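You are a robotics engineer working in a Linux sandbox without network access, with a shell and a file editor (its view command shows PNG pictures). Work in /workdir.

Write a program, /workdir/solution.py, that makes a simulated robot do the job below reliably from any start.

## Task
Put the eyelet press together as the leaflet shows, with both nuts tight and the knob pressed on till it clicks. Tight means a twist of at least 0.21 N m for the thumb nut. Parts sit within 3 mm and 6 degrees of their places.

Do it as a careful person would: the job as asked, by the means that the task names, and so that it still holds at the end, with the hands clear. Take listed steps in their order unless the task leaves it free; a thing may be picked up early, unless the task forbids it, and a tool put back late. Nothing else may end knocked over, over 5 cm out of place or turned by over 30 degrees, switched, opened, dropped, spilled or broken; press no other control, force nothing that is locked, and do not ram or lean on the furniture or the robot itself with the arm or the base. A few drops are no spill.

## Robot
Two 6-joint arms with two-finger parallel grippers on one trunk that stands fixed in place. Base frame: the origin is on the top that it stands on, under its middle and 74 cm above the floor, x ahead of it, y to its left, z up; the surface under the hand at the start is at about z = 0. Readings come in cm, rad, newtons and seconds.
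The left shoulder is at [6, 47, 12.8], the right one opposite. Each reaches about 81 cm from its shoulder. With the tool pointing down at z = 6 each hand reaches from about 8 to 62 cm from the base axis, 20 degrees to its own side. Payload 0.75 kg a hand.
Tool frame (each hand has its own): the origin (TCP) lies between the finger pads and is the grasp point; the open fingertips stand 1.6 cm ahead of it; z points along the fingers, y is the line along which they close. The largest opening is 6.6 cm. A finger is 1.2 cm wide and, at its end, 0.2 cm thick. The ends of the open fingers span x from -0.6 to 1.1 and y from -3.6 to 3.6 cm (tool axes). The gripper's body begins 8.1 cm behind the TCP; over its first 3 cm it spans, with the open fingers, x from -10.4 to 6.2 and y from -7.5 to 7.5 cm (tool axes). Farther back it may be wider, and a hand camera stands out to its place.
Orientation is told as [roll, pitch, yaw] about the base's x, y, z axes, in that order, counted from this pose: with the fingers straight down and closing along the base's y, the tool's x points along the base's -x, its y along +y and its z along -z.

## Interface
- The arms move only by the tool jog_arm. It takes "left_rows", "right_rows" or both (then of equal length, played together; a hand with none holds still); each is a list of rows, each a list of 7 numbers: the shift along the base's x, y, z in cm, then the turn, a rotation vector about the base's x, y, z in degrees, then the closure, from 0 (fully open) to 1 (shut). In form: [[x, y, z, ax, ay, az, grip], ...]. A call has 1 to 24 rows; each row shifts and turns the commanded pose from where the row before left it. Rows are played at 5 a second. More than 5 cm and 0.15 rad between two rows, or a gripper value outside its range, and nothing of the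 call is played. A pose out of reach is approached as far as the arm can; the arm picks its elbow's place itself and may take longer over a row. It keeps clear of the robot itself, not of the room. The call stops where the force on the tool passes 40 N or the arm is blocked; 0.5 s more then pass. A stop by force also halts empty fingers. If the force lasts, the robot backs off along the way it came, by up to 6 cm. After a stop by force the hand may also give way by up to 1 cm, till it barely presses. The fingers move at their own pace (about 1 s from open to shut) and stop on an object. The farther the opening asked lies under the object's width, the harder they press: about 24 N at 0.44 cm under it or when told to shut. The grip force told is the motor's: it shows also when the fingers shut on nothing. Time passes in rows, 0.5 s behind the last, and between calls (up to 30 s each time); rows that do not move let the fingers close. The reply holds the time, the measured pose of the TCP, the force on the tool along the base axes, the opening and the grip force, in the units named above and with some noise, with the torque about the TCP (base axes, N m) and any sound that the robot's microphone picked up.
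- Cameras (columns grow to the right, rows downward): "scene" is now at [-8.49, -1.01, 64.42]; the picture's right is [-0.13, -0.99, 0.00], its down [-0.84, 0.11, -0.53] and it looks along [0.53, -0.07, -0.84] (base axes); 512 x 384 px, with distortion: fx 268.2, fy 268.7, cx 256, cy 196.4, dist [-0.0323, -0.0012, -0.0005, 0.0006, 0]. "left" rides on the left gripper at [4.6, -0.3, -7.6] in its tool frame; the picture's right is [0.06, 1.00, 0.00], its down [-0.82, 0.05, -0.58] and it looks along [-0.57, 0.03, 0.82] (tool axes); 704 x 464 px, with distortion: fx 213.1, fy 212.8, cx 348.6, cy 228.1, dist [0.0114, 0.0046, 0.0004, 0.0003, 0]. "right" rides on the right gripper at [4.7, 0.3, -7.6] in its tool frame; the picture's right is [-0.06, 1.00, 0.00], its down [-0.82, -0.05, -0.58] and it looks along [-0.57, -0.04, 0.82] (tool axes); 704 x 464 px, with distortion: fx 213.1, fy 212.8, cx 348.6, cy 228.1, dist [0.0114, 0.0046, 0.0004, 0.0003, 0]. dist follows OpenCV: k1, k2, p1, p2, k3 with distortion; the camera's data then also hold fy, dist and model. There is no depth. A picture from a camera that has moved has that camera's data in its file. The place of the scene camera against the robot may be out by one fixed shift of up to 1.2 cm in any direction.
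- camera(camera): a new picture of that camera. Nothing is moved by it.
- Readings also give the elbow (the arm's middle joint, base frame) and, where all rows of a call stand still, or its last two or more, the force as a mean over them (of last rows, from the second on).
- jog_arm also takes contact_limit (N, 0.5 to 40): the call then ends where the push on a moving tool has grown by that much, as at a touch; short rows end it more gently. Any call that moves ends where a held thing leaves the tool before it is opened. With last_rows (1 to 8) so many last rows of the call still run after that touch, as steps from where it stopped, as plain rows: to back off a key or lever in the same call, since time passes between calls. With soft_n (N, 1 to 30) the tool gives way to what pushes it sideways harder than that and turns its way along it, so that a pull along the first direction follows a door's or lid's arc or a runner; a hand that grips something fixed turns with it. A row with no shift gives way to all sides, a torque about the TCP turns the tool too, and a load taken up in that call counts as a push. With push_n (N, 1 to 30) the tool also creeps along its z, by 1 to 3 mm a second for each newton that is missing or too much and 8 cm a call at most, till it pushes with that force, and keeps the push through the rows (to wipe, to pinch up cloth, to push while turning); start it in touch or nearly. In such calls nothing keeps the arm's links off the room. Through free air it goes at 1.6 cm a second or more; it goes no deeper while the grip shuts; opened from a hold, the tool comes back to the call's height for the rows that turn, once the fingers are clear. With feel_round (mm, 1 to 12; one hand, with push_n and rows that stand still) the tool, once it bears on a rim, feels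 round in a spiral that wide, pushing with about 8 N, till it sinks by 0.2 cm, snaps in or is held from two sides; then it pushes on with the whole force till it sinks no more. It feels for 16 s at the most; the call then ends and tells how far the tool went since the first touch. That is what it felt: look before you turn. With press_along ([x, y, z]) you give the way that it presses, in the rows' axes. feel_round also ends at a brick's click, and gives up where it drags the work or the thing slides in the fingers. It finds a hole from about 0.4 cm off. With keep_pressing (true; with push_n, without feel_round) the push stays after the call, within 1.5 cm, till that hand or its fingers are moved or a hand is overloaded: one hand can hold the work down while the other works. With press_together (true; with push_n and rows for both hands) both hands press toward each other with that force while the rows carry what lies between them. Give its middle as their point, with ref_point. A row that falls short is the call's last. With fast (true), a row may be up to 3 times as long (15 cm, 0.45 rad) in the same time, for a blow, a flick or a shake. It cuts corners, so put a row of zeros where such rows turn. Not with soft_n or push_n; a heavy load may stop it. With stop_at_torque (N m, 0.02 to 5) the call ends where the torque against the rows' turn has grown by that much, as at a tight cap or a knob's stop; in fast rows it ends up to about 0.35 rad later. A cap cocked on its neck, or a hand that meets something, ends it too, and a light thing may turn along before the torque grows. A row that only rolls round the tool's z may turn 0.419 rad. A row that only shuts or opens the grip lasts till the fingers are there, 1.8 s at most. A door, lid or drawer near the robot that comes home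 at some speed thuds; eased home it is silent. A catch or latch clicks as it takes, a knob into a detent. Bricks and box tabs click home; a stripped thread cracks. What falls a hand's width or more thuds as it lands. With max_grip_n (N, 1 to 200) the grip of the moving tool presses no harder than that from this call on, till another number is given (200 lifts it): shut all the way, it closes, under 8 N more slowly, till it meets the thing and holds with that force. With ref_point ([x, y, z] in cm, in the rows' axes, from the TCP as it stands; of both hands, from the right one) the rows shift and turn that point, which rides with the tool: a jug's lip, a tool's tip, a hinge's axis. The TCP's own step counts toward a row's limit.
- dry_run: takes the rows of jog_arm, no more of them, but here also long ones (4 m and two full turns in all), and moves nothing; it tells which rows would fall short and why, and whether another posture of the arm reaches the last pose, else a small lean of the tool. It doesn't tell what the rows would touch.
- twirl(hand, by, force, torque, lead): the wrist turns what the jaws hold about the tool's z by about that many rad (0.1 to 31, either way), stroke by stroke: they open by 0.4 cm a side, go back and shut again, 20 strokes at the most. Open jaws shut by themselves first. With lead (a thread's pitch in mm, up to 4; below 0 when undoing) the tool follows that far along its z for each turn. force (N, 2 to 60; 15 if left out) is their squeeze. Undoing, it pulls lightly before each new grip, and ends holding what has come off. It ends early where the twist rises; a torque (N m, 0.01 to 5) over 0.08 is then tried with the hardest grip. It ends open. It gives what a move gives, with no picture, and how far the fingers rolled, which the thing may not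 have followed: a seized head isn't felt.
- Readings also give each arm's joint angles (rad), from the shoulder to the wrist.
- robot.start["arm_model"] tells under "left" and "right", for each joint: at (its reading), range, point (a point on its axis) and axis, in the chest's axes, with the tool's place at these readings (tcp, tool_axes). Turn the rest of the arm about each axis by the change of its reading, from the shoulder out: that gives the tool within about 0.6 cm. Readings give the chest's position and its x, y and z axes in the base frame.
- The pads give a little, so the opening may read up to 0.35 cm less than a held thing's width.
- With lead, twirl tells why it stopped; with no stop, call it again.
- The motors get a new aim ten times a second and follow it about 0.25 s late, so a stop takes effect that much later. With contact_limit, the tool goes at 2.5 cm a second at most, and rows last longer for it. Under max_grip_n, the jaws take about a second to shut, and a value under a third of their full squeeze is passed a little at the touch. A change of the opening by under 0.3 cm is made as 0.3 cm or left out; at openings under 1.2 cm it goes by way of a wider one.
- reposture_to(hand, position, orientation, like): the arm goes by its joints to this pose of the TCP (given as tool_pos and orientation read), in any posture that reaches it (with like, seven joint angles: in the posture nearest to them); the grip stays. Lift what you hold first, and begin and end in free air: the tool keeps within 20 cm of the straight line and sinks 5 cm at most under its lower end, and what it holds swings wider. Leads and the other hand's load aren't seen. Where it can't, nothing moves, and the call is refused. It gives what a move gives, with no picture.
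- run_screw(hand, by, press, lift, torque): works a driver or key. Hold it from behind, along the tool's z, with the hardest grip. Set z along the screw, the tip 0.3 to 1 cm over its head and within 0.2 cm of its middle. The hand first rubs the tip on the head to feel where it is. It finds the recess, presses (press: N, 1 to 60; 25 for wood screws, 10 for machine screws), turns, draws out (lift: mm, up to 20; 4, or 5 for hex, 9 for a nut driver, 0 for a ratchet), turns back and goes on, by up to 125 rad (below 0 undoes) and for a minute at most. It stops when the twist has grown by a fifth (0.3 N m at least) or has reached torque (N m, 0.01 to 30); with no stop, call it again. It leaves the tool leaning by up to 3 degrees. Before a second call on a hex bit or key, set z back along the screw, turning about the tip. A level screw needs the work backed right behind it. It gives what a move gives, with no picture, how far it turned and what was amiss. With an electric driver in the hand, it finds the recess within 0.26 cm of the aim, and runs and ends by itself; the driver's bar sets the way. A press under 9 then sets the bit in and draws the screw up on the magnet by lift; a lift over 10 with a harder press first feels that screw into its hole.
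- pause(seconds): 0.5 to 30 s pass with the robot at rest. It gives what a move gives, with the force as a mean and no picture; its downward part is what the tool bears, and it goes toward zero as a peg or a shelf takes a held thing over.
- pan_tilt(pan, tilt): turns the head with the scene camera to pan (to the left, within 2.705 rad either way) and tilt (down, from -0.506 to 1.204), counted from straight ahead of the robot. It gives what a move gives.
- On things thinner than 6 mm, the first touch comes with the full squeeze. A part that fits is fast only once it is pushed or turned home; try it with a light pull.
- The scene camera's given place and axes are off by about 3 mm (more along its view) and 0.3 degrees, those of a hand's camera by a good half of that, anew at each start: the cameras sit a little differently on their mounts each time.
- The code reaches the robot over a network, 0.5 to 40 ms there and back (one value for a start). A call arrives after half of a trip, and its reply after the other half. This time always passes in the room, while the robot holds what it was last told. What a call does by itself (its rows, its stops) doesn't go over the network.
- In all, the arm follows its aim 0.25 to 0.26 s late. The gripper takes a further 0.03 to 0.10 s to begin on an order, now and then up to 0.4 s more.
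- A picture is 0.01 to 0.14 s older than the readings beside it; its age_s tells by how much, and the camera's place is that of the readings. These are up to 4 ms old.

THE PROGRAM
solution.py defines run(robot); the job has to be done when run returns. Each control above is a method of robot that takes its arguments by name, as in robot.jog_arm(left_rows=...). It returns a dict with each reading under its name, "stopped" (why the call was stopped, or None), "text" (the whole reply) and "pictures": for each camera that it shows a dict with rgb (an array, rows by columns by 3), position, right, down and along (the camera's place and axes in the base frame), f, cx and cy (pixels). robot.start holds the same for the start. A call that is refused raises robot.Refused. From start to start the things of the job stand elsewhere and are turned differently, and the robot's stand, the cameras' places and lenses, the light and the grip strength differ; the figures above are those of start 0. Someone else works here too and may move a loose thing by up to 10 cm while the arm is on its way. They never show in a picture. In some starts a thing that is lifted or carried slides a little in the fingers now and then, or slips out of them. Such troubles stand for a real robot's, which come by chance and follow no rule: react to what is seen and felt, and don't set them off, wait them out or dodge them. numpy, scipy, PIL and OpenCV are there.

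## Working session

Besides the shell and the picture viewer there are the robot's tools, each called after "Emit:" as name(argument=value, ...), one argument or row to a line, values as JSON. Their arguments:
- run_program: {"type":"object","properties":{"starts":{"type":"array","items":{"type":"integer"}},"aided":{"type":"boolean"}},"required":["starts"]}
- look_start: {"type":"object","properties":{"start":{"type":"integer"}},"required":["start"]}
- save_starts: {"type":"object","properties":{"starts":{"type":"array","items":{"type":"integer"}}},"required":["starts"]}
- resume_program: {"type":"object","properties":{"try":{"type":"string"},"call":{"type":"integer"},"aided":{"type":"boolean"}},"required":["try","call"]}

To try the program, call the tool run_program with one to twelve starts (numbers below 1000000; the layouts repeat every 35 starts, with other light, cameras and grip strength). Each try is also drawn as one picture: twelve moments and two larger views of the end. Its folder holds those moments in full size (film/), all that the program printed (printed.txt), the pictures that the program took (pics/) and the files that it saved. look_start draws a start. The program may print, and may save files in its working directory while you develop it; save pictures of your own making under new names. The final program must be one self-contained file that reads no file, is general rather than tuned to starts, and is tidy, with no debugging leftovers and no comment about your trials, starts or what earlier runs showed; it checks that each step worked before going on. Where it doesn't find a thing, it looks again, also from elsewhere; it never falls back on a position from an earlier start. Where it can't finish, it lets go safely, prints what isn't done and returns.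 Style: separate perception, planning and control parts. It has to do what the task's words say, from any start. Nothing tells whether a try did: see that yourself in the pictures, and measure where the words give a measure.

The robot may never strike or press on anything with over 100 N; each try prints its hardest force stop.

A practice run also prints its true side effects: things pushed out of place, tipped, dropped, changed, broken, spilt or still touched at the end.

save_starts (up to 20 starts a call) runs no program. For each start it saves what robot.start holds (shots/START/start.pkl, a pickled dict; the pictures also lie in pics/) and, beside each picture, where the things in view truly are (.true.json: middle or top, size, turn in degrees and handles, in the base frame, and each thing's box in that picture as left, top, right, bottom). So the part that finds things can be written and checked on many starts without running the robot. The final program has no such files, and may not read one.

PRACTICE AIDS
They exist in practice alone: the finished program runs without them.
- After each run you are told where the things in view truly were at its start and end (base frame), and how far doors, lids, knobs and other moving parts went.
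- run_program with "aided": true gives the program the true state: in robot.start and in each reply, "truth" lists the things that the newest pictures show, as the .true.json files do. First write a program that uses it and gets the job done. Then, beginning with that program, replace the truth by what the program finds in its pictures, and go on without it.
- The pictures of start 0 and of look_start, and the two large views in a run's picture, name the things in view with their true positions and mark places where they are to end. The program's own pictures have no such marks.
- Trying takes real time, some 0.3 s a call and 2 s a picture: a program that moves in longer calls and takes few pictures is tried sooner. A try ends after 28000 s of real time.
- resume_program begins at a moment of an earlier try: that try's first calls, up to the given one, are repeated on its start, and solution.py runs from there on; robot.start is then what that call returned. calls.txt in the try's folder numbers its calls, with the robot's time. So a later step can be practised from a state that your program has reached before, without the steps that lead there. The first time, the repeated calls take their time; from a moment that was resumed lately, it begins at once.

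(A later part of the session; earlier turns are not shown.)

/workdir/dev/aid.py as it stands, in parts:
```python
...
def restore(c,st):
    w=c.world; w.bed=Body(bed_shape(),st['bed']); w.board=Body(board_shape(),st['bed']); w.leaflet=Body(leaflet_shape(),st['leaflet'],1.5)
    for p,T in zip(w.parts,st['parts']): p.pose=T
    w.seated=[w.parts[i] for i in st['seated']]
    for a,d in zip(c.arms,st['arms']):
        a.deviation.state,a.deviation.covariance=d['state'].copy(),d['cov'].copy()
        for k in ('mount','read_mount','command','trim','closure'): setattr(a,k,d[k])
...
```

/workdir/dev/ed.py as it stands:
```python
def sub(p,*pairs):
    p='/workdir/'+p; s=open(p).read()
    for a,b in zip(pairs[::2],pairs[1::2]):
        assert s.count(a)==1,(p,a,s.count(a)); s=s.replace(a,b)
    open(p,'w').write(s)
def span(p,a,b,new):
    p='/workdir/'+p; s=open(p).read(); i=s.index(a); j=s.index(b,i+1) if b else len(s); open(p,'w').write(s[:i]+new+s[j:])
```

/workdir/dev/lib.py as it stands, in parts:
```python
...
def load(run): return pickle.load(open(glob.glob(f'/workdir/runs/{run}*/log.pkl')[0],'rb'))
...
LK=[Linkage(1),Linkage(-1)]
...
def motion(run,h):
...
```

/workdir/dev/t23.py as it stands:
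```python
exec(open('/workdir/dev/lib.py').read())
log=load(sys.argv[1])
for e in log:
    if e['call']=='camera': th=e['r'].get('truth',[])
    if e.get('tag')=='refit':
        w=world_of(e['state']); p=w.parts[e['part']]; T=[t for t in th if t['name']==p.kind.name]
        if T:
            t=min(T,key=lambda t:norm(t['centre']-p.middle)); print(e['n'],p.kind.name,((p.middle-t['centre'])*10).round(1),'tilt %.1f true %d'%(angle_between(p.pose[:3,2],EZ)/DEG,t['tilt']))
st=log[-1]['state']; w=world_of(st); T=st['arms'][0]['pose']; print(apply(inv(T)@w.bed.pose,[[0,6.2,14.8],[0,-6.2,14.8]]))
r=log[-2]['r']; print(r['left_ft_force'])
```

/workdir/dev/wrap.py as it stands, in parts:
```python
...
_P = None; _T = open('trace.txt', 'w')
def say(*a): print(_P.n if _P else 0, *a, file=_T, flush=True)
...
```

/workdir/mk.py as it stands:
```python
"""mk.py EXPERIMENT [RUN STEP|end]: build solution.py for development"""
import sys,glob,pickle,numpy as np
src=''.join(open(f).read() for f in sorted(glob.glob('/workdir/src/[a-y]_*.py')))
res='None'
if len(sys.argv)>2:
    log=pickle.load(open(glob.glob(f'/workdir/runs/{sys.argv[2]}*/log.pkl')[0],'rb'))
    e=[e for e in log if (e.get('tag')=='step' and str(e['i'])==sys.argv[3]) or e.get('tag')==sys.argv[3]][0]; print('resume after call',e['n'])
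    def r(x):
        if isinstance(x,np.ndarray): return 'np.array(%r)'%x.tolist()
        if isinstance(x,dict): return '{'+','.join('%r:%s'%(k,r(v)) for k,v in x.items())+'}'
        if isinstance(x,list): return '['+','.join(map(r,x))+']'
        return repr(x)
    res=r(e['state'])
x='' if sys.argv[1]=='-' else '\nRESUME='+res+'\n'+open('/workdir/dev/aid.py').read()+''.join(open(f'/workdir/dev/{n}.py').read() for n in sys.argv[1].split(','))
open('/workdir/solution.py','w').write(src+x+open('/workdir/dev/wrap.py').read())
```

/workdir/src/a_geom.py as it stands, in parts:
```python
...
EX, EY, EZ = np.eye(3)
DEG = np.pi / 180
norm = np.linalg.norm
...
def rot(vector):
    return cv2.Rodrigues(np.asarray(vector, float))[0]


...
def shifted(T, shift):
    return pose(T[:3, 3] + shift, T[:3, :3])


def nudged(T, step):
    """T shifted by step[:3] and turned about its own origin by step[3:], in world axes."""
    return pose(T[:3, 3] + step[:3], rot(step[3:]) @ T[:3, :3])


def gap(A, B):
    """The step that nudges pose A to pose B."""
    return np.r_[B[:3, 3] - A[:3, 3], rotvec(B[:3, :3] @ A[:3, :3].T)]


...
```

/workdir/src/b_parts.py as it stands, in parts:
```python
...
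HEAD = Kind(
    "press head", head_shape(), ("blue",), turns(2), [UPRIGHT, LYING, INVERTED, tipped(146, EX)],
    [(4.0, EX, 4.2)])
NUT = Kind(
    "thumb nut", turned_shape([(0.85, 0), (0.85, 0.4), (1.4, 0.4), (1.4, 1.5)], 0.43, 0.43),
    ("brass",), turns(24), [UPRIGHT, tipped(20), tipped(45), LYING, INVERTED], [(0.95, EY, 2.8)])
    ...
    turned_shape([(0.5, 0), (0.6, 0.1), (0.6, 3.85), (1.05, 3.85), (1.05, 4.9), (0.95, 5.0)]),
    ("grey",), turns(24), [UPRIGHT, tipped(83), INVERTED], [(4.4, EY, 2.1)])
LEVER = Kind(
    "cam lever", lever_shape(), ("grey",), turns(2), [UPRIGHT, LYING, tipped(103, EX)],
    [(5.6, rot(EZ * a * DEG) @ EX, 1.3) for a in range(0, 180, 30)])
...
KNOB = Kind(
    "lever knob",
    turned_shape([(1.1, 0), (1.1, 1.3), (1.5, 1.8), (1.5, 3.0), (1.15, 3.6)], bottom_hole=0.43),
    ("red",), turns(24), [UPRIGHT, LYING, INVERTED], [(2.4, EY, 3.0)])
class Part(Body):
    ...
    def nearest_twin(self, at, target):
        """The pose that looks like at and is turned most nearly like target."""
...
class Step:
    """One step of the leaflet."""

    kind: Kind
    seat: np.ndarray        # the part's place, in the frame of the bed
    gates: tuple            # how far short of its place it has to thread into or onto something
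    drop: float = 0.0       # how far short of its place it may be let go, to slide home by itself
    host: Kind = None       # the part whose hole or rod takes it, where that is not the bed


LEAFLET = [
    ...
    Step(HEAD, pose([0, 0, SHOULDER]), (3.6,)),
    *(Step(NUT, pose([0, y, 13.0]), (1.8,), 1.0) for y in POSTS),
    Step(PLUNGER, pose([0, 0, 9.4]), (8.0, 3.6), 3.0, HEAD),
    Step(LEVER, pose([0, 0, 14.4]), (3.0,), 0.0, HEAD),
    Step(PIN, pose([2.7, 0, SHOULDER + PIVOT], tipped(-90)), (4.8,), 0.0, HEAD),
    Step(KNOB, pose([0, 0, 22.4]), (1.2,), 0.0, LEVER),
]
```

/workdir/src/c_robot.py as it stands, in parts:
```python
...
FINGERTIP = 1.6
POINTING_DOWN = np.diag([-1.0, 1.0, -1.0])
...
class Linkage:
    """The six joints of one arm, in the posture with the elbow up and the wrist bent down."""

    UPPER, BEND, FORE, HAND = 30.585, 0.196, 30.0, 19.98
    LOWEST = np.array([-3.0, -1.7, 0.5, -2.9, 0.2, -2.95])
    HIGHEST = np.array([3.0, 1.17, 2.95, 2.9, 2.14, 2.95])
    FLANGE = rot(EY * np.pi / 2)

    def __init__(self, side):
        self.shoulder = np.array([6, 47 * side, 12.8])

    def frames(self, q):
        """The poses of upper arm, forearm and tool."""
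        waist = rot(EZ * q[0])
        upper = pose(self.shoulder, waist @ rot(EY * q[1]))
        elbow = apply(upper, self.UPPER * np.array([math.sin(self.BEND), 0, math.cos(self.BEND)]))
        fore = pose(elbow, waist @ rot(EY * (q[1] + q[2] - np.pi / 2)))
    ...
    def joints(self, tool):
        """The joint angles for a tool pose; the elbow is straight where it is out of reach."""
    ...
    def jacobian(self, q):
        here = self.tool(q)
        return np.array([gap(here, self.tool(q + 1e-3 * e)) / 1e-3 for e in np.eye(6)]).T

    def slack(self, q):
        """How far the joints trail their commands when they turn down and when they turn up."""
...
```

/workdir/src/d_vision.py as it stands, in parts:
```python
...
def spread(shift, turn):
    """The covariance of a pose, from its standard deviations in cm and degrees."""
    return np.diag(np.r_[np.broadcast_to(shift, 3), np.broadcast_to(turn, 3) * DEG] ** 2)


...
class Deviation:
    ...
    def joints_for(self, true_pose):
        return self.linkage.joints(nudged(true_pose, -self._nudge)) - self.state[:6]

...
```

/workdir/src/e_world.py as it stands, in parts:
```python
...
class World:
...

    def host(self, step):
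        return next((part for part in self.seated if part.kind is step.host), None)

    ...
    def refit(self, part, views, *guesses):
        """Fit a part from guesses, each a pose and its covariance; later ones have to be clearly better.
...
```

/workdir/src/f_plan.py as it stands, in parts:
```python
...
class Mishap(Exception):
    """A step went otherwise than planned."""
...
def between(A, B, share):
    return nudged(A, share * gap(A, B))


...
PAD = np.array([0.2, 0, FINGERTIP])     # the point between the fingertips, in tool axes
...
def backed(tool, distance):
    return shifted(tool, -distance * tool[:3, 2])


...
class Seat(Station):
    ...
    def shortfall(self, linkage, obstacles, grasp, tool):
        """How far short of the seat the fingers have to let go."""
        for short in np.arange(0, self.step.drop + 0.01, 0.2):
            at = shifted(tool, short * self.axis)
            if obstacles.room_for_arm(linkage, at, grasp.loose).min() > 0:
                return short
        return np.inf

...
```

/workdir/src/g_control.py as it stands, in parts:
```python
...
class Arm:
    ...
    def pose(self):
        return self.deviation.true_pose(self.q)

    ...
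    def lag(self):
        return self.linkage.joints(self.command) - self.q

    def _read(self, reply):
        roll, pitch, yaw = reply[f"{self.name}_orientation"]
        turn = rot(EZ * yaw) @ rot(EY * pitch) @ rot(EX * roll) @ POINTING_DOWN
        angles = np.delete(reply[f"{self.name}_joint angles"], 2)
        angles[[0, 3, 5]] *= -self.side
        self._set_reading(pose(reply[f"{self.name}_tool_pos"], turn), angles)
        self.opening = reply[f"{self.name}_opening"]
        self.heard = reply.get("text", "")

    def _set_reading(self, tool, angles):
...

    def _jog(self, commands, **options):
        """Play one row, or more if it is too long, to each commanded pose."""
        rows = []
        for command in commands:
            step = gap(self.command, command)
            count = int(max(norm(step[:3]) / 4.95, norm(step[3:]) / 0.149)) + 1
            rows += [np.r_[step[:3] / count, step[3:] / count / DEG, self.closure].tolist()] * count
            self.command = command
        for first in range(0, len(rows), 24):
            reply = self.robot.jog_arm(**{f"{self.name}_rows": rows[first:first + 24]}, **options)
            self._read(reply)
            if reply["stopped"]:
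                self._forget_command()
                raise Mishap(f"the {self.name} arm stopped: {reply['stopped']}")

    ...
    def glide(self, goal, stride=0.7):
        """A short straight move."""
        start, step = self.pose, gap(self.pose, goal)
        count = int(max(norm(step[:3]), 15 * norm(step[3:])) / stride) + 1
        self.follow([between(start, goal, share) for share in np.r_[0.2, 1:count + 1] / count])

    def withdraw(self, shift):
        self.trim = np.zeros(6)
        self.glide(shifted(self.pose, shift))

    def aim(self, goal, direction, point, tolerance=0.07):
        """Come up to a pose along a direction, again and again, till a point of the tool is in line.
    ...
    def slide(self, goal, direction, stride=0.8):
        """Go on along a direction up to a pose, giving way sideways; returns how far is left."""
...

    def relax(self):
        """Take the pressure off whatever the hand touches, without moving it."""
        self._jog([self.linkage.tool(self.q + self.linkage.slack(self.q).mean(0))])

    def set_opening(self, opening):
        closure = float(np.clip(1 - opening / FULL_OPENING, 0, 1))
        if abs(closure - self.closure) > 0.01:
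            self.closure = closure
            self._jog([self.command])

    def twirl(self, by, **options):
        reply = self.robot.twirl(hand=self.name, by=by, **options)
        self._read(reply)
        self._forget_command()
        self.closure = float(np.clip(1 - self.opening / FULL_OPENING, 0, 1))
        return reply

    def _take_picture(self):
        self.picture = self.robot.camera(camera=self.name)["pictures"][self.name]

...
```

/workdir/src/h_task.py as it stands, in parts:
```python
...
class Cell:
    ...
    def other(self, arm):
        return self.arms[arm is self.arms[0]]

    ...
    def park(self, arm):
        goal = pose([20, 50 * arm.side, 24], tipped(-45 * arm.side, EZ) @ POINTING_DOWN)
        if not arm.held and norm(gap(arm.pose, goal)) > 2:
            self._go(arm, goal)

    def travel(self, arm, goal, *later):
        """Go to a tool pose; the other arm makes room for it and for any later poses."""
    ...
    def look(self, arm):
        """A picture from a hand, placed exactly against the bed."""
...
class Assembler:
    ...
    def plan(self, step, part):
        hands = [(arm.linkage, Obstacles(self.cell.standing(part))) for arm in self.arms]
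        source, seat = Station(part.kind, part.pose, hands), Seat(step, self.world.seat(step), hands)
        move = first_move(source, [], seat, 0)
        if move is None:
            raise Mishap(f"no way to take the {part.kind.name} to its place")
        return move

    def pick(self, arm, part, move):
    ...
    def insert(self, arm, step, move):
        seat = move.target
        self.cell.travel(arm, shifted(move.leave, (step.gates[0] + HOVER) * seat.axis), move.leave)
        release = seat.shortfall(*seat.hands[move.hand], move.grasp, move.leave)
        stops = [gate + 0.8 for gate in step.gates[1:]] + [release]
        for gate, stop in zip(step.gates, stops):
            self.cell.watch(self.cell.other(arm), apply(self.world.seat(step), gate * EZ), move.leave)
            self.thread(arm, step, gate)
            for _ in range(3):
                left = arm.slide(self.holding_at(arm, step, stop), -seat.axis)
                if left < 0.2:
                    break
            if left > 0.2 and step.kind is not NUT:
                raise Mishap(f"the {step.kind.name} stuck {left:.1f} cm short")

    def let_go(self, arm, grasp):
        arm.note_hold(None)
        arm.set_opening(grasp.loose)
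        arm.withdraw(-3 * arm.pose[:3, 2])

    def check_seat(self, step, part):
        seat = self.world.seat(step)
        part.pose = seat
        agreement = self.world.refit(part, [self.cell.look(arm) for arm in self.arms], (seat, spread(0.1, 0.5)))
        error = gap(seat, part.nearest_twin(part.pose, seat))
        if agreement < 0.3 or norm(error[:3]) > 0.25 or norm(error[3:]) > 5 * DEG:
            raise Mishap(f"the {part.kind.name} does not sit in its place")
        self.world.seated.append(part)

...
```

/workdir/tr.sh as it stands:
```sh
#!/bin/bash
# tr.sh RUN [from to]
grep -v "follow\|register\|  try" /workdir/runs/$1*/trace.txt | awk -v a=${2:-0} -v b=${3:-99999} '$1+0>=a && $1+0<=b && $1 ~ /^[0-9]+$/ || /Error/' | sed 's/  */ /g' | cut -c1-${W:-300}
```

```bash
cd /workdir && cat > dev/t28.py <<'EOF'
exec(open('/workdir/dev/lib.py').read())
for run in sys.argv[1:]:
  for h in ('left','right'):
    L=LK[h=='right']; X=[];Y=[]
    for Cs,q,res,e in motion(run,h):
        J=L.jacobian(q); J[:3]/=100; X.append(L.joints(Cs[-1])-q-L.slack(q).mean(0)); Y.append(J.T@np.r_[e['r'][h+'_ft_force'],e['r'][h+'_moment']])
    X=np.array(X);Y=np.array(Y); print(run,h,len(X),' | '.join('%.0f..%.0f r%.2f o%.2f'%(-np.polyfit(X[:,j],Y[:,j],1)[0],-1/np.polyfit(Y[:,j],X[:,j],1)[0],-np.corrcoef(X[:,j],Y[:,j])[0,1],np.polyfit(X[:,j],Y[:,j],1)[1]) for j in range(6)))
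EOF
python3 dev/t28.py 024_start0 024_start8 023_start0 022
```

```text
024_start0 left 177 16..160 r0.32 o-0.05 | 41..171 r0.49 o0.19 | 54..160 r0.58 o-0.48 | -9..-180 r-0.23 o-0.01 | -1..-7802 r-0.01 o-0.13 | 2..25 r0.27 o-0.01
024_start0 right 28 18..103 r0.42 o-0.01 | 35..104 r0.58 o0.27 | 83..141 r0.77 o-0.04 | -12..-179 r-0.26 o-0.05 | -69..-470 r-0.38 o-0.29 | 3..16 r0.45 o0.01
024_start8 left 162 25..131 r0.44 o-0.08 | 39..188 r0.46 o-0.15 | 79..164 r0.69 o0.03 | 3..1510 r0.04 o0.01 | 0..4298230 r0.00 o-0.17 | 4..21 r0.41 o0.00
024_start8 right 30 21..171 r0.35 o-0.04 | 56..124 r0.67 o0.51 | 97..149 r0.80 o0.19 | 2..447 r0.07 o-0.00 | -61..-454 r-0.37 o0.03 | 2..14 r0.41 o0.01
023_start0 left 35 22..98 r0.47 o-0.04 | 9..6560 r0.04 o-1.38 | 124..166 r0.86 o0.38 | 18..312 r0.24 o-0.02 | -18..-1647 r-0.11 o0.21 | 3..13 r0.51 o0.00
023_start0 right 5 11..28 r0.62 o-0.01 | 25..915 r0.17 o0.23 | 76..160 r0.69 o-0.08 | 7..785 r0.10 o0.08 | 19..2051 r0.10 o0.23 | 5..9 r0.76 o-0.01
022 left 130 36..127 r0.54 o0.05 | 58..304 r0.44 o-0.29 | 114..164 r0.83 o-0.19 | -3..-566 r-0.07 o0.03 | 10..2057 r0.07 o0.20 | 4..13 r0.53 o0.01
022 right 7 -17..-65 r-0.52 o-0.01 | -4..-595 r-0.08 o-0.14 | 70..138 r0.71 o-0.03 | -6..-205 r-0.17 o0.11 | 43..310 r0.37 o0.09 | 1..10 r0.34 o0.02
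```

```bash
cd /workdir && cat > dev/t28.py <<'EOF'
exec(open('/workdir/dev/lib.py').read())
for run in sys.argv[1:]:
  for h in ('left',):
    L=LK[h=='right']; X=[];Y=[];Z=[];M=[]
    for Cs,q,res,e in motion(run,h):
        J=L.jacobian(q); J[:3]/=100; X.append(L.joints(Cs[-1])-q-L.slack(q).mean(0)); Y.append(J[:3].T@e['r'][h+'_ft_force']); Z.append(J[3:].T@e['r'][h+'_moment']); M.append(e['r'][h+'_moment'])
    X=np.array(X)[1:];Y=np.array(Y)[1:];Z=np.array(Z)[1:]; print(np.std(M,0))
    for j in range(6):
        A=np.c_[Y[:,j],Z[:,j],np.ones(len(X))]; c=np.linalg.lstsq(A,X[:,j]*1e3,rcond=None)[0]; print(run,j,c,'res %.1f of %.1f'%((A@c-X[:,j]*1e3).std(),X[:,j].std()*1e3),A.std(0)[:2])
EOF
python3 dev/t28.py 024_start0 022
```

```text
[0.05 0.03 0.03]
024_start0 0 [-6.   18.47  1.66] res 5.5 of 5.9 [0.3  0.03]
024_start0 1 [-5.36 10.53  9.75] res 9.8 of 11.3 [0.97 0.05]
024_start0 2 [-6.11 -1.51 -4.59] res 7.7 of 9.5 [0.91 0.05]
024_start0 3 [ 6.02 -0.34 -1.74] res 2.9 of 3.0 [0.12 0.03]
024_start0 4 [ -0.32 -21.1    1.16] res 6.2 of 6.3 [0.5  0.05]
024_start0 5 [ -0.   -40.75   0.85] res 5.0 of 5.2 [0.   0.03]
[0.17 0.09 0.04]
022 0 [-5.57 53.7  -0.06] res 4.2 of 5.5 [0.39 0.04]
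022 1 [ -3.65 -15.13   4.56] res 10.4 of 11.8 [1.63 0.19]
022 2 [-5.77 -0.28 -1.45] res 5.8 of 10.6 [1.55 0.19]
022 3 [ 1.8   1.34 -1.48] res 3.7 of 3.8 [0.15 0.04]
022 4 [ -1.01 -14.34  -1.01] res 5.7 of 6.3 [0.95 0.19]
022 5 [ -0.   -79.03   1.32] res 4.3 of 5.1 [0.   0.03]
```

```bash
cd /workdir && python3 - <<'EOF'
exec(open('dev/ed.py').read())
sub('src/c_robot.py',"    FLANGE = rot(EY * np.pi / 2)\n","    FLANGE = rot(EY * np.pi / 2)\n    SOFTNESS = np.array([6.5, 7, 6, 22, 10, 55]) * 1e-5     # rad per N cm\n")
span('src/g_control.py','    def twirl(','    def _take_picture','''    def roll(self, to, stride, **options):
        """Turn the last joint alone."""
        by = to - self.q[5]
        count = int(abs(by) / stride) + 1
        self._jog([self.command @ pose(rotation=rot(by * i / count * EZ)) for i in range(1, count + 1)],
                  longest_turn=0.415, **options)

''')
sub('src/g_control.py',"def _jog(self, commands, **options):","def _jog(self, commands, longest_turn=0.149, **options):","norm(step[3:]) / 0.149))","norm(step[3:]) / longest_turn))",
'''        self.heard = reply.get("text", "")
''','''        self.twist = -tool_z @ reply[f"{self.name}_moment"]
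        self.heard = reply.get("text", "")
'''.replace('tool_z','turn[:, 2]'),
'''    def relax(self):
        """Take the pressure off whatever the hand touches, without moving it."""
        self._jog([self.linkage.tool(self.q + self.linkage.slack(self.q).mean(0))])
''','''    def press(self, force, point=PAD, at=None):
        """Bear on what a point of the tool touches with a force in N, which may be none at all."""
        q = self.q if at is None else self.deviation.joints_for(at)
        torques = np.r_[force, np.cross(self.pose[:3, :3] @ point, force)] @ self.linkage.jacobian(q)
        command = self.linkage.tool(q + self.linkage.slack(q).mean(0) + self.linkage.SOFTNESS * torques)
        self._jog([between(self.command, command, share) for share in (0.25, 0.5, 0.75, 1)])

    def relax(self):
        self.press(np.zeros(3))
''')
sub('src/b_parts.py',"    host: Kind = None       # the part whose hole or rod takes it, where that is not the bed\n","    host: Kind = None       # the part whose hole or rod takes it, where that is not the bed\n    snug: float = 0.0       # how far short of its place it rests till it is turned or pressed home\n",
"(1.8,), 1.0) for","(1.8,), 1.0, snug=0.75) for","(1.2,), 0.0, LEVER)","(1.2,), 0.4, LEVER, 0.4)")
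sub('src/f_plan.py',"np.arange(0, self.step.drop + 0.01, 0.2)","np.arange(self.step.snug, self.step.drop + 0.01, 0.2)")
sub('src/h_task.py',"if left > 0.2 and step.kind is not NUT:","if left > 0.2:")
span('src/h_task.py','    def check_seat(',None,'''    def check_seat(self, step, part, short=0.0):
        seat = self.world.seat(step) @ pose(short * EZ)
        part.pose = seat
        agreement = self.world.refit(part, [self.cell.look(arm) for arm in self.arms], (seat, spread(0.1, 0.5)))
        error = gap(seat, part.nearest_twin(part.pose, seat))
        if agreement < 0.3 or norm(error[:3]) > 0.25 or norm(error[3:]) > 5 * DEG:
            raise Mishap(f"the {part.kind.name} does not sit in its place")

    def tighten(self, step):
        seat = self.world.seat(step)
        arm = min(self.arms, key=lambda each: norm(each.linkage.shoulder - seat[:3, 3]))
        tool = seat @ pose((0.55 + FINGERTIP) * EZ, POINTING_DOWN)
        tool = tool @ pose(rotation=rot(-arm.deviation.joints_for(tool)[5] * EZ))
        self.cell.park(self.cell.other(arm))
        arm.set_opening(3.8)
        self.cell.travel(arm, backed(tool, 3.5))
        self.cell.look(arm)
        arm.aim(backed(tool, 2.1), tool[:3, 2], PAD, 0.1)
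        arm.slide(tool, tool[:3, 2], 1.2)
        for stroke in range(9):
            arm.roll(-2.8, 0.41)
            say(gap(tool, arm.pose)[:3], arm.q, arm.twist)
            arm.set_opening(0)
            for to in np.linspace(-2.8, 2.8, 2 if stroke < 5 else 12)[1:]:
                arm.roll(to, 0.25)
                say(gap(tool, arm.pose)[:3], '%.3f %.3f %.3f' % (arm.q[5], arm.lag[5], arm.twist), arm.opening)
                if arm.twist > 0.3:
                    break
            done = arm.twist > 0.3
            arm.relax()
            arm.set_opening(3.6)
            if done:
                break
        arm.roll(0, 0.41)
        arm.withdraw(4 * EZ)

    def press_home(self, arm, step):
        axis, start = self.world.seat(step)[:3, 2], arm.pose
        for force in (6, 12, 18, 24, 30):
            sunk = gap(start, arm.pose)[:3] @ axis
            arm.press(-force * axis, arm.load.middle, shifted(start, sunk * axis))
            say(force, gap(start, arm.pose), _P.log[-1]['r'][arm.name + '_ft_force'])
            if "click" in arm.heard:
                break
        arm.relax()

    def do(self, step):
        part = next(p for p in self.world.parts if p.kind is step.kind and p not in self.world.seated)
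        move = self.plan(step, part)
        arm = self.arms[move.hand]
        self.pick(arm, part, move)
        self.insert(arm, step, move)
        if step.kind is KNOB:
            self.press_home(arm, step)
        self.let_go(arm, move.grasp)
        if step.kind is NUT:
            self.check_seat(step, part, step.snug)
            self.tighten(step)
        self.check_seat(step, part)
        self.world.seated.append(part)
''')
EOF
python3 mk.py x9 024_start0 end; python3 dev/t17.py 0; cat dev/t17.py
```

```text
resume after call 252
start 0 [24. -3.]
  edge guide     0 c 0.5 w 1.4 | lean  0 az    0 q5   -4 str 0.5 | lean  0 az    0 q5   23 str 0.1 short 0.0 0.2s
  bottom die     0 c 0.5 w 2.8 | lean  0 az    0 q5    2 str 0.0 | lean  0 az    0 q5  -25 str 0.0 short 0.0 0.6s
  return spring  0 c 0.0 w 2.3 | lean 20 az  -27 q5  -61 str 0.1 | lean 20 az  -75 q5   11 str 0.0 short 0.0 3.3s
  return spring  0 c 0.0 w 2.3 | lean 30 az  -30 q5 -108 str 0.4 | lean 30 az  -75 q5    5 str 0.0 short 0.0 2.1s
  ram bar        0 c 0.5 w 3.2 | lean 10 az  -64 q5   45 str 0.0 | lean 10 az  -90 q5   22 str 0.0 short 0.0 0.2s
  top die        0 c 0.0 w 2.4 | lean 10 az  -21 q5   -9 str 0.0 | lean 10 az  -75 q5    5 str 0.0 short 0.8 1.3s
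  press head     1 c 0.0 w 4.2 | lean  0 az    0 q5  -62 str 0.1 | lean  0 az    0 q5  -22 str 0.0 short 0.0 0.1s
  thumb nut      1 c 0.5 w 2.8 | lean 10 az  136 q5  -89 str 0.2 | lean 10 az   75 q5   -5 str 0.0 short 0.8 1.2s
  thumb nut      1 c 0.5 w 2.8 | lean  0 az    0 q5   -4 str 0.0 | lean  0 az    0 q5    5 str 0.0 short 0.8 1.1s
  no way to take the plunger to its place 11.0s
  cam lever      1 c 0.0 w 1.3 | lean 10 az  102 q5  -52 str 0.1 | lean 10 az   30 q5   40 str 0.0 short 0.0 0.5s
  pivot pin      1 c 0.5 w 1.6 | lean 47 az   -2 q5  141 str 1.5 | lean 25 az   35 q5   87 str 0.2 short 0.0 0.9s
  lever knob     1 c 0.0 w 3.0 | lean 20 az  -92 q5   -1 str 0.0 | lean 20 az  120 q5  122 str 0.3 short 0.4 0.5s
exec(open('/workdir/dev/lib.py').read()); exec(open('/workdir/dev/aid.py').read())
class R: pass
for s in map(int,sys.argv[1:]):
    r=R(); r.start=pickle.load(open(f'/workdir/shots/{s}/start.pkl','rb')); c=Cell(r); w=c.world; aided_world(w,json.load(open(f'/workdir/shots/{s}/pics/000_scene.true.json'))['things']); A=Assembler(c); print('start',s,w.bed.pose[:2,3])
    for st in LEAFLET:
        p=next(p for p in w.parts if p.kind is st.kind and p not in w.seated); t=time.time()
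        try:
            m=A.plan(st,p); L=LK[m.hand]; f=lambda T:'lean %2.0f az %4.0f q5 %4.0f str %.1f'%(angle_between(T[:3,2],-EZ)/DEG,np.arctan2(T[1,2],T[0,2])/DEG,L.joints(T)[5]/DEG,L.strain(T))
            print(' ',st.kind.name.ljust(14),m.hand,'c',m.grasp.cost,'w',m.grasp.width,'|',f(m.take),'|',f(m.leave),'short %.1f'%m.target.shortfall(*m.target.hands[m.hand],m.grasp,m.leave),'%.1fs'%(time.time()-t))
        except Mishap as e: print(' ',e,'%.1fs'%(time.time()-t))
        p.pose=w.seat(st); w.seated.append(p)
```

Emit:
resume_program(
  try="024_start0",
  call=252,
  aided=true,
)

```text
start 0: the program ran to its end; ended at 509 s after 124 calls; force stops 0; side effects: none; picture: runs/026_start0/film.png
truly, at the start (base frame, cm): bottom die middle [27.0, 13.0, 5.2], turned -90.0 degrees; edge guide middle [15.3, 32.3, 1.8], turned -54.0 degrees; return spring middle [21.7, 14.9, 3.2], turned 108.0 degrees; return spring middle [8.5, 18.6, 2.3], turned 45.0 degrees; ram bar middle [41.3, 28.5, 1.7], turned -64.0 degrees; top die middle [30.9, 33.9, 3.2], turned 144.0 degrees; press head middle [27.9, -40.6, 4.0], turned 79.0 degrees; plunger middle [29.8, 28.9, 3.4], turned 144.0 degrees; cam lever middle [36.1, -3.3, 5.5], turned 162.0 degrees; pivot pin middle [28.6, -29.0, 3.1], turned -92.0 degrees; thumb nut middle [15.4, -26.5, 1.7], turned 1.0 degrees; thumb nut middle [7.7, -24.0, 0.8], turned -30.0 degrees; lever knob middle [7.1, -31.8, 1.8], turned 28.0 degrees; packing card middle [52.5, 74.8, 6.4], turned 0.0 degrees; roll of pouch cloth middle [50.4, -75.0, 4.2], turned -180.0 degrees; packing card middle [52.5, 78.4, 6.4], turned 0.0 degrees
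truly, at the end (base frame, cm): bottom die middle [24.7, -5.3, 3.4], turned -75.0 degrees; return spring middle [24.9, 0.9, 5.4], turned 61.0 degrees; return spring middle [24.8, -11.5, 5.4], turned 0.0 degrees; ram bar middle [24.8, -5.3, 8.5], turned -90.0 degrees; press head middle [24.8, -5.4, 15.2], turned 89.0 degrees; plunger middle [30.5, 26.7, 3.4], turned 144.0 degrees; cam lever middle [36.9, -5.5, 5.5], turned 163.0 degrees; pivot pin middle [28.9, -31.3, 2.8], turned -95.0 degrees; thumb nut middle [24.8, 0.9, 14.6], turned -64.0 degrees; thumb nut middle [7.7, -24.0, 0.8], turned -30.0 degrees; lever knob middle [7.1, -31.8, 1.8], turned 28.0 degrees; press bed middle [24.8, -5.3, 8.3], turned -90.0 degrees; press kit board middle [29.8, -5.3, 2.5], turned -90.0 degrees; lining middle [7.9, -75.6, 1.5], its own corners [[4.1, -78.6, 0.1], [-0.9, -71.9, 0.1], [4.1, -71.7, 2.8], [16.1, -83.1, 0.1]], 31% lying open; press leaflet middle [57.7, -7.1, 13.3], turned -92.0 degrees; roll of pouch cloth middle [50.4, -75.0, 4.2], turned -180.0 degrees
<run_path>.Mishap: the thumb nut does not sit in its place
```

```bash
cd /workdir && W=150 ./tr.sh 026 18
```

```text
21 aim 6,-14,-13 0,13,6 16,-13,5 5,-4,2 | 0.1 0.2 -0.1 F 2.7 8.0 1.4
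22 slide 8,3,5 | 0.2 0.1 -0.1 F 2.8 6.9 1.1
23 slide 6,-0,5 | 0.1 0.1 -0.0 F 2.9 6.7 0.5
24 opening right 3.50 -> 3.51
27 refit thumb nut [ 0.3 0.5 0.4 mm -0.1 0.1 -0.0] 0.79 at [ 0.3 62.5 137.9 mm -0.1 0.1 -0.0] [26, 27]
29 opening left 3.80 -> 3.76
33 aim -25,24,18 7,6,37 | -0.1 -0.4 -0.1 F 1.8 -3.9 0.9
35 slide 13,5,130 9,-0,1 | 0.2 0.1 0.2 F 0.6 -0.9 1.6
36 [-0.07 -0.03 -0.26] [-1.19 0.42 1.21 0.02 1.51 -2.79] -0.030322373547695777
37 opening left 0.00 -> 2.50
38 [ 0.11 -0.04 -0.37] 2.784 0.016 0.079 2.5
40 opening left 3.60 -> 3.62
41 [ 0.04 0.15 -0.44] [-1.19 0.42 1.22 0.03 1.51 -2.79] -0.030632399200045624
42 opening left 0.00 -> 2.50
43 [-0.04 0.07 -0.53] 2.788 0.010 0.108 2.5
45 opening left 3.60 -> 3.62
46 [-0.08 0.19 -0.5 ] [-1.19 0.41 1.23 0.03 1.5 -2.79] 0.0017222093606814612
47 opening left 0.00 -> 2.50
48 [-0.1 0.16 -0.52] 2.787 0.014 0.164 2.5
50 opening left 3.60 -> 3.62
51 [-0.14 0.3 -0.52] [-1.19 0.41 1.24 0.03 1.5 -2.79] -0.04037428647606992
52 opening left 0.00 -> 2.52
53 [-0.16 0.26 -0.51] 2.786 0.015 0.126 2.5
55 opening left 3.60 -> 3.62
56 [-0.25 0.37 -0.5 ] [-1.19 0.4 1.25 0.03 1.49 -2.79] 0.019522513676660483
57 opening left 0.00 -> 2.52
58 [-0.16 0.26 -0.5 ] 2.785 0.014 0.096 2.5
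60 opening left 3.60 -> 3.62
61 [-0.21 0.39 -0.52] [-1.19 0.4 1.26 0.03 1.48 -2.79] -0.02911543857302342
62 opening left 0.00 -> 2.54
63 [ 0.09 0.42 -0.52] -2.306 0.014 0.078 2.54
64 [ 0.23 0.32 -0.52] -1.786 0.017 0.159 2.54
65 [ 0.25 0.19 -0.49] -1.267 0.012 0.126 2.54
66 [ 0.24 0.05 -0.49] -0.763 0.012 0.078 2.54
67 [ 0.14 -0.06 -0.47] -0.250 0.007 0.056 2.54
68 [ 0.01 -0.08 -0.48] 0.246 0.016 0.070 2.52
69 [-0.11 -0.06 -0.49] 0.764 0.015 0.097 2.5
70 [-0.21 0.01 -0.5 ] 1.277 0.011 0.059 2.5
71 [-0.27 0.11 -0.5 ] 1.783 0.010 0.068 2.5
72 [-0.23 0.21 -0.52] 2.290 0.011 0.057 2.5
73 [-0.18 0.3 -0.54] 2.800 0.010 0.068 2.5
75 opening left 3.60 -> 3.62
76 [-3. -0. -0.46] [-1.24 0.38 1.28 0.01 1.48 -2.79] -0.019074749100534232
77 opening left 0.00 -> 0.00
78 [-0.32 0.66 -0.28] -2.308 0.013 0.069 0.0
79 [-0.3 0.69 -0.28] -1.778 0.010 0.011 0.0
80 [-0.36 0.59 -0.23] -1.268 0.005 0.050 0.0
81 [-0.37 0.64 -0.23] -0.770 0.011 0.038 0.0
82 [-0.33 0.72 -0.26] -0.248 0.005 0.020 0.0
83 [-0.28 0.6 -0.12] 0.247 0.012 0.033 0.0
84 [-0.29 0.59 -0.12] 0.767 0.008 0.011 0.0
85 [-0.28 0.55 -0.13] 1.267 0.014 0.029 0.0
86 [-0.3 0.57 -0.13] 1.787 0.009 0.030 0.0
87 [-0.28 0.53 -0.13] 2.290 0.010 0.038 0.0
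88 [-0.25 0.56 -0.13] 2.799 0.011 0.012 0.0
90 opening left 3.60 -> 3.60
91 [-0.66 0.64 -0.14] [-1.2 0.38 1.28 0.03 1.48 -2.79] -0.018361523071615485
92 opening left 0.00 -> 0.00
93 [-0.38 0.62 -0.14] -2.305 0.012 0.018 0.0
94 [-0.43 0.68 -0.12] -1.782 0.012 0.020 0.0
95 [-0.44 0.7 -0.11] -1.272 0.011 0.011 0.0
96 [-0.44 0.71 -0.09] -0.769 0.016 0.023 0.0
97 [-0.43 0.71 -0.08] -0.254 0.015 0.060 0.0
98 [-0.41 0.72 -0.08] 0.252 0.018 0.053 0.0
99 [-0.33 0.68 -0.17] 0.763 0.018 0.040 0.0
100 [-0.41 0.75 -0.16] 1.277 0.014 0.011 0.0
101 [-0.39 0.73 -0.15] 1.780 0.015 0.052 0.0
102 [-0.33 0.65 -0.19] 2.292 0.014 0.049 0.0
103 [-0.36 0.69 -0.23] 2.798 0.017 0.048 0.0
105 opening left 3.60 -> 3.60
106 [-0.68 0.79 -0.16] [-1.2 0.37 1.3 0.03 1.46 -2.79] -0.060699551983082675
107 opening left 0.00 -> 0.00
108 [-0.64 0.83 -0.13] -2.306 0.015 0.082 0.0
109 [-0.65 0.79 -0.15] -1.773 0.006 0.030 0.0
110 [-0.64 0.93 -0.13] -1.277 0.010 0.049 0.0
111 [-0.61 0.84 -0.14] -0.764 0.010 0.032 0.0
112 [-0.56 0.85 -0.13] -0.253 0.009 0.040 0.0
113 [-0.55 0.88 -0.14] 0.255 0.009 0.000 0.0
114 [-0.54 0.89 -0.14] 0.762 0.010 0.042 0.0
115 [-0.49 0.93 -0.13] 1.268 0.015 0.030 0.0
116 [-0.53 0.83 -0.13] 1.786 0.011 0.058 0.0
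117 [-0.53 0.85 -0.13] 2.291 0.011 0.010 0.0
118 [-0.52 0.8 -0.11] 2.800 0.011 0.041 0.0
120 opening left 3.60 -> 3.60
124 refit thumb nut [ -1.7 2.0 -0.9 mm -0.1 -0.1 0.0] 0.27 at [ -1.7 64.0 129.1 mm -0.1 -0.1 0.0] [123, 124]
124 !! MISHAP the thumb nut does not sit in its place
124 Traceback (most recent call last):
124 END real 325 s, in calls 322 s
```

```bash
cd /workdir && python3 - <<'EOF'
exec(open('dev/ed.py').read())
span('src/g_control.py','    def roll(','    def _take_picture','''    def rolled(self, tool, angle):
        """A tool pose turned about its own z till the last joint is at an angle."""
        return tool @ pose(rotation=rot((angle - self.deviation.joints_for(tool)[5]) * EZ))

    def roll(self, tool, angle, stride):
        """Turn the last joint to an angle while the others rest, in balance, at a pose."""
        q = self.deviation.joints_for(nudged(tool, self.trim))
        rest = (q + self.linkage.slack(q).mean(0))[:5]
        angles = np.linspace(self.q[5], angle, int(abs(angle - self.q[5]) / stride) + 2)
        self._jog([self.linkage.tool(np.r_[rest, each]) for each in angles], longest_turn=0.415)

    def settle(self, goal, tolerance):
        """Trim away what the hand has drifted off a pose."""
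        for _ in range(4):
            drift = gap(self.pose, goal)
            self.trim[:3] += 0.4 * drift[:3].clip(-0.3, 0.3)
            if norm(drift[:3] * [1, 1, 0.6]) < tolerance:
                return
            self.glide(goal)

''')
span('src/h_task.py','    def tighten(','    def press_home','''    def tighten(self, step):
        seat = self.world.seat(step)
        arm = min(self.arms, key=lambda each: norm(each.linkage.shoulder - seat[:3, 3]))
        last = arm.rolled(seat @ pose((0.6 + FINGERTIP) * EZ, POINTING_DOWN), 0)
        tool = backed(last, step.snug)
        self.cell.park(self.cell.other(arm))
        arm.set_opening(3.9)
        self.cell.travel(arm, backed(tool, 2.5))
        self.cell.look(arm)
        arm.aim(backed(tool, 1.3), tool[:3, 2], PAD, 0.1)
        arm.slide(tool, tool[:3, 2], 1.4)
        for stroke in range(9):
            tool = arm.rolled(backed(last, max(step.snug - 0.11 * stroke, 0)), -2.8)
            arm.roll(tool, -2.8, 0.41)
            say('back', gap(tool, arm.pose)[:3], arm.trim)
            arm.settle(tool, 0.12)
            arm.set_opening(0)
            for to in np.linspace(-2.8, 2.8, 2 if stroke < 6 else 12)[1:]:
                arm.roll(tool, to, 0.25)
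                say(gap(tool, arm.pose)[:3], '%.3f %.3f %.3f' % (arm.q[5], arm.lag[5], arm.twist), arm.opening)
                if arm.twist > 0.3:
                    break
            done = arm.twist > 0.3
            arm.set_opening(3.9)
            if done:
                break
        arm.withdraw(4 * EZ)

''')
EOF
python3 mk.py x9 024_start0 end
```

```text
resume after call 252
```

Emit:
resume_program(
  try="024_start0",
  call=252,
  aided=true,
)

```text
start 0: the program ran to its end; ended at 637 s after 187 calls; force stops 0; side effects: none; picture: runs/027_start0/film.png
truly, at the start (base frame, cm): bottom die middle [27.0, 13.0, 5.2], turned -90.0 degrees; edge guide middle [15.3, 32.3, 1.8], turned -54.0 degrees; return spring middle [21.7, 14.9, 3.2], turned 108.0 degrees; return spring middle [8.5, 18.6, 2.3], turned 45.0 degrees; ram bar middle [41.3, 28.5, 1.7], turned -64.0 degrees; top die middle [30.9, 33.9, 3.2], turned 144.0 degrees; press head middle [27.9, -40.6, 4.0], turned 79.0 degrees; plunger middle [29.8, 28.9, 3.4], turned 144.0 degrees; cam lever middle [36.1, -3.3, 5.5], turned 162.0 degrees; pivot pin middle [28.6, -29.0, 3.1], turned -92.0 degrees; thumb nut middle [15.4, -26.5, 1.7], turned 1.0 degrees; thumb nut middle [7.7, -24.0, 0.8], turned -30.0 degrees; lever knob middle [7.1, -31.8, 1.8], turned 28.0 degrees; packing card middle [52.5, 74.8, 6.4], turned 0.0 degrees; roll of pouch cloth middle [50.4, -75.0, 4.2], turned -180.0 degrees; packing card middle [52.5, 78.4, 6.4], turned 0.0 degrees
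truly, at the end (base frame, cm): bottom die middle [23.9, -3.0, 3.4], turned -75.0 degrees; edge guide middle [27.7, -3.0, 4.0], turned -90.0 degrees; return spring middle [24.1, 3.1, 5.4], turned 61.0 degrees; return spring middle [24.0, -9.3, 5.4], turned 0.0 degrees; ram bar middle [24.0, -3.1, 8.5], turned -90.0 degrees; press head middle [23.9, -3.1, 15.2], turned 90.0 degrees; plunger middle [29.8, 28.9, 3.4], turned 144.0 degrees; cam lever middle [36.1, -3.3, 5.5], turned 162.0 degrees; pivot pin middle [28.4, -29.0, 3.0], turned -95.0 degrees; thumb nut middle [24.0, 3.2, 14.6], turned -74.0 degrees; thumb nut middle [24.0, -9.2, 14.6], turned -125.0 degrees; lever knob middle [7.1, -31.8, 1.8], turned 28.0 degrees; press bed middle [24.0, -3.0, 8.3], turned -90.0 degrees; press kit board middle [29.0, -3.0, 2.5], turned -90.0 degrees; press leaflet middle [57.7, -7.1, 13.3], turned -92.0 degrees; packing card middle [52.5, 74.8, 6.4], turned 0.0 degrees
<run_path>.Mishap: no way to take the plunger to its place
```

```bash
cd /workdir && W=150 ./tr.sh 027 28 | grep -v opening
```

```text
29 aim -6,-6,-6 -22,11,-9 10,-11,3 9,11,24 -10,6,3 -2,3,3 | 0.0 -0.0 0.1 F 1.7 6.1 1.3
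30 slide 4,6,36 | 0.6 -0.3 -0.0 F 2.4 6.6 5.0
32 aim 0,-5,-13 | -0.1 0.0 -0.0 F 2.5 7.9 0.5
33 slide 0,0,39 | 0.4 -0.2 -0.0 F 2.7 6.5 2.5
36 refit thumb nut [ 0.1 0.2 -0.4 mm -0.1 0.0 -0.0] 0.82 at [ -0.4 62.3 150.9 mm 0.1 -0.1 0.0] [35, 36]
39 aim 8,-7,-7 5,-3,-2 | 0.1 -0.1 -0.0 F 2.7 7.6 1.6
40 slide -1,5,34 | 0.2 -0.3 0.1 F 3.6 5.5 3.1
44 aim -10,12,0 -15,9,23 -7,4,-8 | -0.1 0.2 0.2 F 2.9 6.7 1.6
45 slide -7,7,41 | 0.7 -0.1 0.2 F 2.8 6.9 4.1
49 aim 16,-9,-19 5,-11,8 2,3,-5 | -0.1 0.1 0.2 F 3.8 7.9 0.0
50 slide -3,5,-1 | 0.2 0.0 0.0 F 3.2 7.3 0.9
52 slide 4,0,14 9,3,5 | 0.2 -0.3 -0.3 F 0.5 1.7 5.5
56 refit thumb nut [ 0.2 0.5 0.4 mm -0.1 0.0 0.0] 0.81 at [ 0.2 62.5 137.9 mm -0.1 0.0 0.0] [55, 56]
63 aim -17,15,13 12,4,7 -3,-5,-9 | 0.2 -0.1 -0.0 F 1.8 -5.8 1.4
64 slide -8,3,-22 | 0.0 0.1 -0.1 F 0.7 -4.2 1.5
65 back [-0.13 0.1 -0.14] [ 0.09 -0.09 -0.08 -0. 0. 0. ]
68 [ 0.07 0.02 -0.13] 2.787 0.013 0.047 2.54
70 back [0.03 0.07 0.03] [ 0.12 -0.14 -0.02 -0. 0. 0. ]
72 [-0.01 0.08 -0.06] 2.783 0.017 0.070 2.52
74 back [-0.01 0.05 0.08] [ 0.11 -0.17 -0.03 -0. 0. 0. ]
76 [ 0.04 0.04 -0.03] 2.784 0.016 0.059 2.52
78 back [0.05 0.05 0.09] [ 0.12 -0.19 -0.06 -0. 0. 0. ]
80 [ 0.07 0.01 -0. ] 2.781 0.019 0.072 2.52
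82 back [0.02 0.12 0.09] [ 0.09 -0.21 -0.1 -0. 0. 0. ]
85 [ 0.1 -0.05 -0.04] 2.783 0.017 0.049 2.52
87 back [ 0.1 0.06 -0.06] [ 0.09 -0.23 -0.17 -0. 0. 0. ]
91 [ 0.11 -0.03 -0.08] 2.775 0.025 0.131 2.52
93 back [ 0.06 -0.01 0.05] [ 0.13 -0.23 -0.13 -0. 0. 0. ]
95 [-0.03 -0.12 0.02] -2.314 0.023 0.072 2.54
96 [-0.12 -0.05 0.03] -1.798 0.017 0.068 2.52
97 [-0.14 0.01 0.01] -1.292 0.020 0.104 2.52
98 [-0.11 0.09 -0. ] -0.779 0.015 0.072 2.52
99 [-0.05 0.15 -0.02] -0.272 0.018 0.085 2.52
100 [ 0. 0.19 -0.01] 0.232 0.023 0.078 2.52
101 [ 0.09 0.18 -0.05] 0.749 0.014 0.061 2.52
102 [ 0.17 0.14 -0.03] 1.257 0.016 0.077 2.52
103 [ 0.2 0.06 -0.03] 1.766 0.015 0.160 2.52
104 [ 0.23 0.01 -0.04] 2.266 0.024 0.379 2.56
108 refit thumb nut [ 0.1 0.3 0.3 mm -0.0 0.1 0.0] 0.72 at [ 0.1 62.3 130.3 mm -0.0 0.1 0.0] [107, 108]
108 STEP 8 thumb nut real 312
108 plan R 0.5 | [ 7.7 -23.8 2.3] lean 0 az 0 q5 -4 | [24.1 -9. 16.2] lean 0 az 0 q5 5 Seat 1.2s
111 refit thumb nut [ -0.3 -0.6 0.1 mm 0.0 -0.0 0.0] 0.68 at [-163.3 -210.6 -8.4 mm 0.0 -0.0 0.0] [111]
114 aim 12,13,2 -13,-3,10 | 0.1 0.1 0.2 F -0.5 1.0 1.6
117 slide -3,3,126 -2,13,10 -3,9,-11 | -0.0 0.1 -0.0 F 0.4 0.7 1.8
125 refit thumb nut [ 0.2 0.3 -0.5 mm 0.0 -0.0 -0.0] 0.78 at [ -1.4 -60.5 167.7 mm 0.2 -0.1 0.0] [124, 125]
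127 aim 1,-4,5 | 0.0 -0.2 0.3 F 0.6 0.6 0.4
128 slide 5,4,2 | 0.1 -0.2 -0.0 F 0.5 1.0 1.8
129 slide 11,6,1 | 0.3 -0.2 -0.2 F 1.8 2.2 6.5
133 refit thumb nut [ 0.4 0.8 0.2 mm 0.0 0.1 -0.0] 0.85 at [ 0.4 -61.2 137.7 mm 0.0 0.1 -0.0] [132, 133]
139 aim 12,2,-5 3,6,5 | 0.0 0.2 0.2 F 1.6 1.2 1.4
140 slide 0,-1,6 | 0.0 0.2 0.0 F 1.4 0.3 2.3
141 back [ 0.09 -0.12 -0.01] [-0.09 -0.03 0.02 -0. 0. 0. ]
145 [ 0.07 -0.11 -0.12] 2.793 0.007 0.049 2.66
147 back [ 0.08 -0. 0.03] [-0.04 -0.02 0.06 -0. 0. 0. ]
149 [ 0.04 0.06 -0.05] 2.793 0.007 0.070 2.54
151 back [0.03 0.05 0. ] [-0.07 -0.02 0.05 -0. 0. 0. ]
153 [ 0.09 -0.07 -0.09] 2.789 0.011 0.048 2.5
155 back [ 0.05 -0.04 0.03] [-0.08 -0.04 0.05 -0. 0. 0. ]
157 [ 0.07 -0.03 -0.07] 2.786 0.014 0.047 2.52
159 back [0.07 0.06 0.07] [-0.1 -0.02 0.03 -0. 0. 0. ]
161 [ 0.07 0.03 -0.04] 2.783 0.017 0.031 2.52
163 back [-0.02 -0.03 0.03] [-0.13 -0.05 0. -0. 0. 0. ]
165 [ 0.06 0.03 -0.04] 2.786 0.014 0.042 2.52
167 back [0.01 0. 0.07] [-0.12 -0.04 -0.01 -0. 0. 0. ]
169 [ 0.14 -0.02 0.08] -2.304 0.013 0.069 2.54
170 [ 0.14 -0.07 0.07] -1.798 0.016 0.080 2.52
171 [ 0.12 -0.1 0.06] -1.285 0.013 0.067 2.52
172 [ 0.05 -0.09 0.04] -0.775 0.011 0.064 2.52
173 [ 0.02 -0.08 0.03] -0.271 0.017 0.056 2.52
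174 [ 0. -0.07 0.03] 0.240 0.015 0.045 2.52
175 [-0.02 -0.03 0.02] 0.751 0.013 0.060 2.52
176 [-0.01 0. -0. ] 1.259 0.014 0.074 2.52
177 [-0. 0.04 -0.01] 1.763 0.019 0.064 2.52
178 [ 0.03 0.05 -0.01] 2.276 0.014 0.056 2.52
179 [ 0.05 -0.01 -0.03] 2.784 0.016 0.279 2.52
181 back [0.01 0.06 0.08] [-0.13 -0.04 -0.04 -0. 0. 0. ]
183 [0.28 0.07 0.08] -2.317 0.026 0.331 2.63
187 refit thumb nut [ 0.1 0.1 0.6 mm -0.1 0.2 -0.0] 0.76 at [ 0.1 -61.9 130.6 mm -0.1 0.2 -0.0] [186, 187]
187 STEP 9 plunger real 544
187 !! MISHAP no way to take the plunger to its place
187 Traceback (most recent call last):
187 END real 555 s, in calls 538 s
```

```bash
cd /workdir && python3 dev/t23.py 027 2>/dev/null | head -12; python3 - <<'EOF'
exec(open('dev/ed.py').read())
sub('src/b_parts.py',"(8.0, 3.6), 3.0, HEAD)","(3.6,), 3.0, HEAD)","[(4.4, EY, 2.1)]","[(4.5, EY, 2.1)]")
sub('src/h_task.py',"        self.world.seated.append(part)\n","        self.world.fix(part)\n")
sub('src/e_world.py',"    def host(self","""    def fix(self, part):
        \"\"\"Count a part as seated; it is then known well enough to be passed closely.\"\"\"
        self.seated.append(part)
        part.berth = self.bed.berth

    def host(self""")
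sub('dev/t17.py',"w.seated.append(p)","w.fix(p)")
sub('dev/aid.py',"    w.seated=[w.parts[i] for i in st['seated']]\n","    for i in st['seated']: w.fix(w.parts[i])\n")
EOF
(python3 dev/t17.py $(seq 0 2 34) > /tmp/p0.txt &  python3 dev/t17.py $(seq 1 2 33) > /tmp/p1.txt; wait); cat /tmp/p0.txt /tmp/p1.txt | awk '/^start/{printf "\n%s",$0} /no way/{printf " | %s %s %s",$5,$6,$7} /^  plunger/{printf " P:%s %s %s %s %s",$2,$17,$19,$23,$25}'
```

```text
5 thumb nut [-0.2 -0.3  0.1] tilt 0.0 true 0
16 thumb nut [0.4 0.4 1.1] tilt 0.4 true 0
36 thumb nut [0.6 0.3 0.4] tilt 0.2 true 1
56 thumb nut [0.2 0.6 0.4] tilt 0.1 true 0
108 thumb nut [0.2 0.4 0.8] tilt 0.1 true 0
111 thumb nut [-0.3 -0.6  0.1] tilt 0.0 true 0
125 thumb nut [0.6 0.5 0.2] tilt 0.2 true 0
133 thumb nut [0.4 0.8 0.2] tilt 0.1 true 0
187 thumb nut [0.1 0.1 1.1] tilt 0.2 true 0
[[-36.12 -30.38   8.62]
 [-44.8  -39.24   8.67]]

start 0 [24. -3.] P:0 lean az str short
start 2 [29.  2.] P:0 lean az str short
start 4 [24. -3.] | the plunger to
start 6 [29. -8.] | the plunger to
start 8 [29.  2.] P:0 lean az str short
start 10 [24.  2.] | the plunger to
start 12 [29.  2.] | the ram bar P:0 lean az str short
start 14 [29.  2.] P:0 lean az str short
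start 16 [24. -3.] P:0 lean az str short
start 18 [29.  2.] P:0 lean az str short
start 20 [29. -3.] P:0 lean az str short
start 22 [24.  2.] P:0 lean az str short
start 24 [29.  2.] | the edge guide P:0 lean az str short
start 26 [19.  2.] P:0 lean az str short | the pivot pin
start 28 [29. -8.] | the plunger to
start 30 [19.  2.] | the ram bar | the thumb nut P:0 lean az str short | the pivot pin
start 32 [29.  2.] P:0 lean az str short
start 34 [29. -8.] | the edge guide | the plunger to
start 1 [29. -8.] | the edge guide | the plunger to
start 3 [29. -3.] P:0 lean az str short
start 5 [29.  2.] P:0 lean az str short
start 7 [29. -3.] P:0 lean az str short
start 9 [29.  2.] P:0 lean az str short
start 11 [29.  2.] | the ram bar P:0 lean az str short
start 13 [29. -8.] | the ram bar | the plunger to
start 15 [24.  2.] P:0 lean az str short
start 17 [29. -3.] P:0 lean az str short
start 19 [29.  2.] P:0 lean az str short
start 21 [29.  2.] | the edge guide P:0 lean az str short
start 23 [29.  2.] P:0 lean az str short
start 25 [29. -3.] | the ram bar P:0 lean az str short
start 27 [19.  2.] P:0 lean az str short | the pivot pin
start 29 [19.  2.] | the edge guide | the thumb nut P:0 lean az str short | the pivot pin
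start 31 [19.  2.] | the thumb nut P:0 lean az str short | the pivot pin
start 33 [29.  2.] | the edge guide P:0 lean az str short
```

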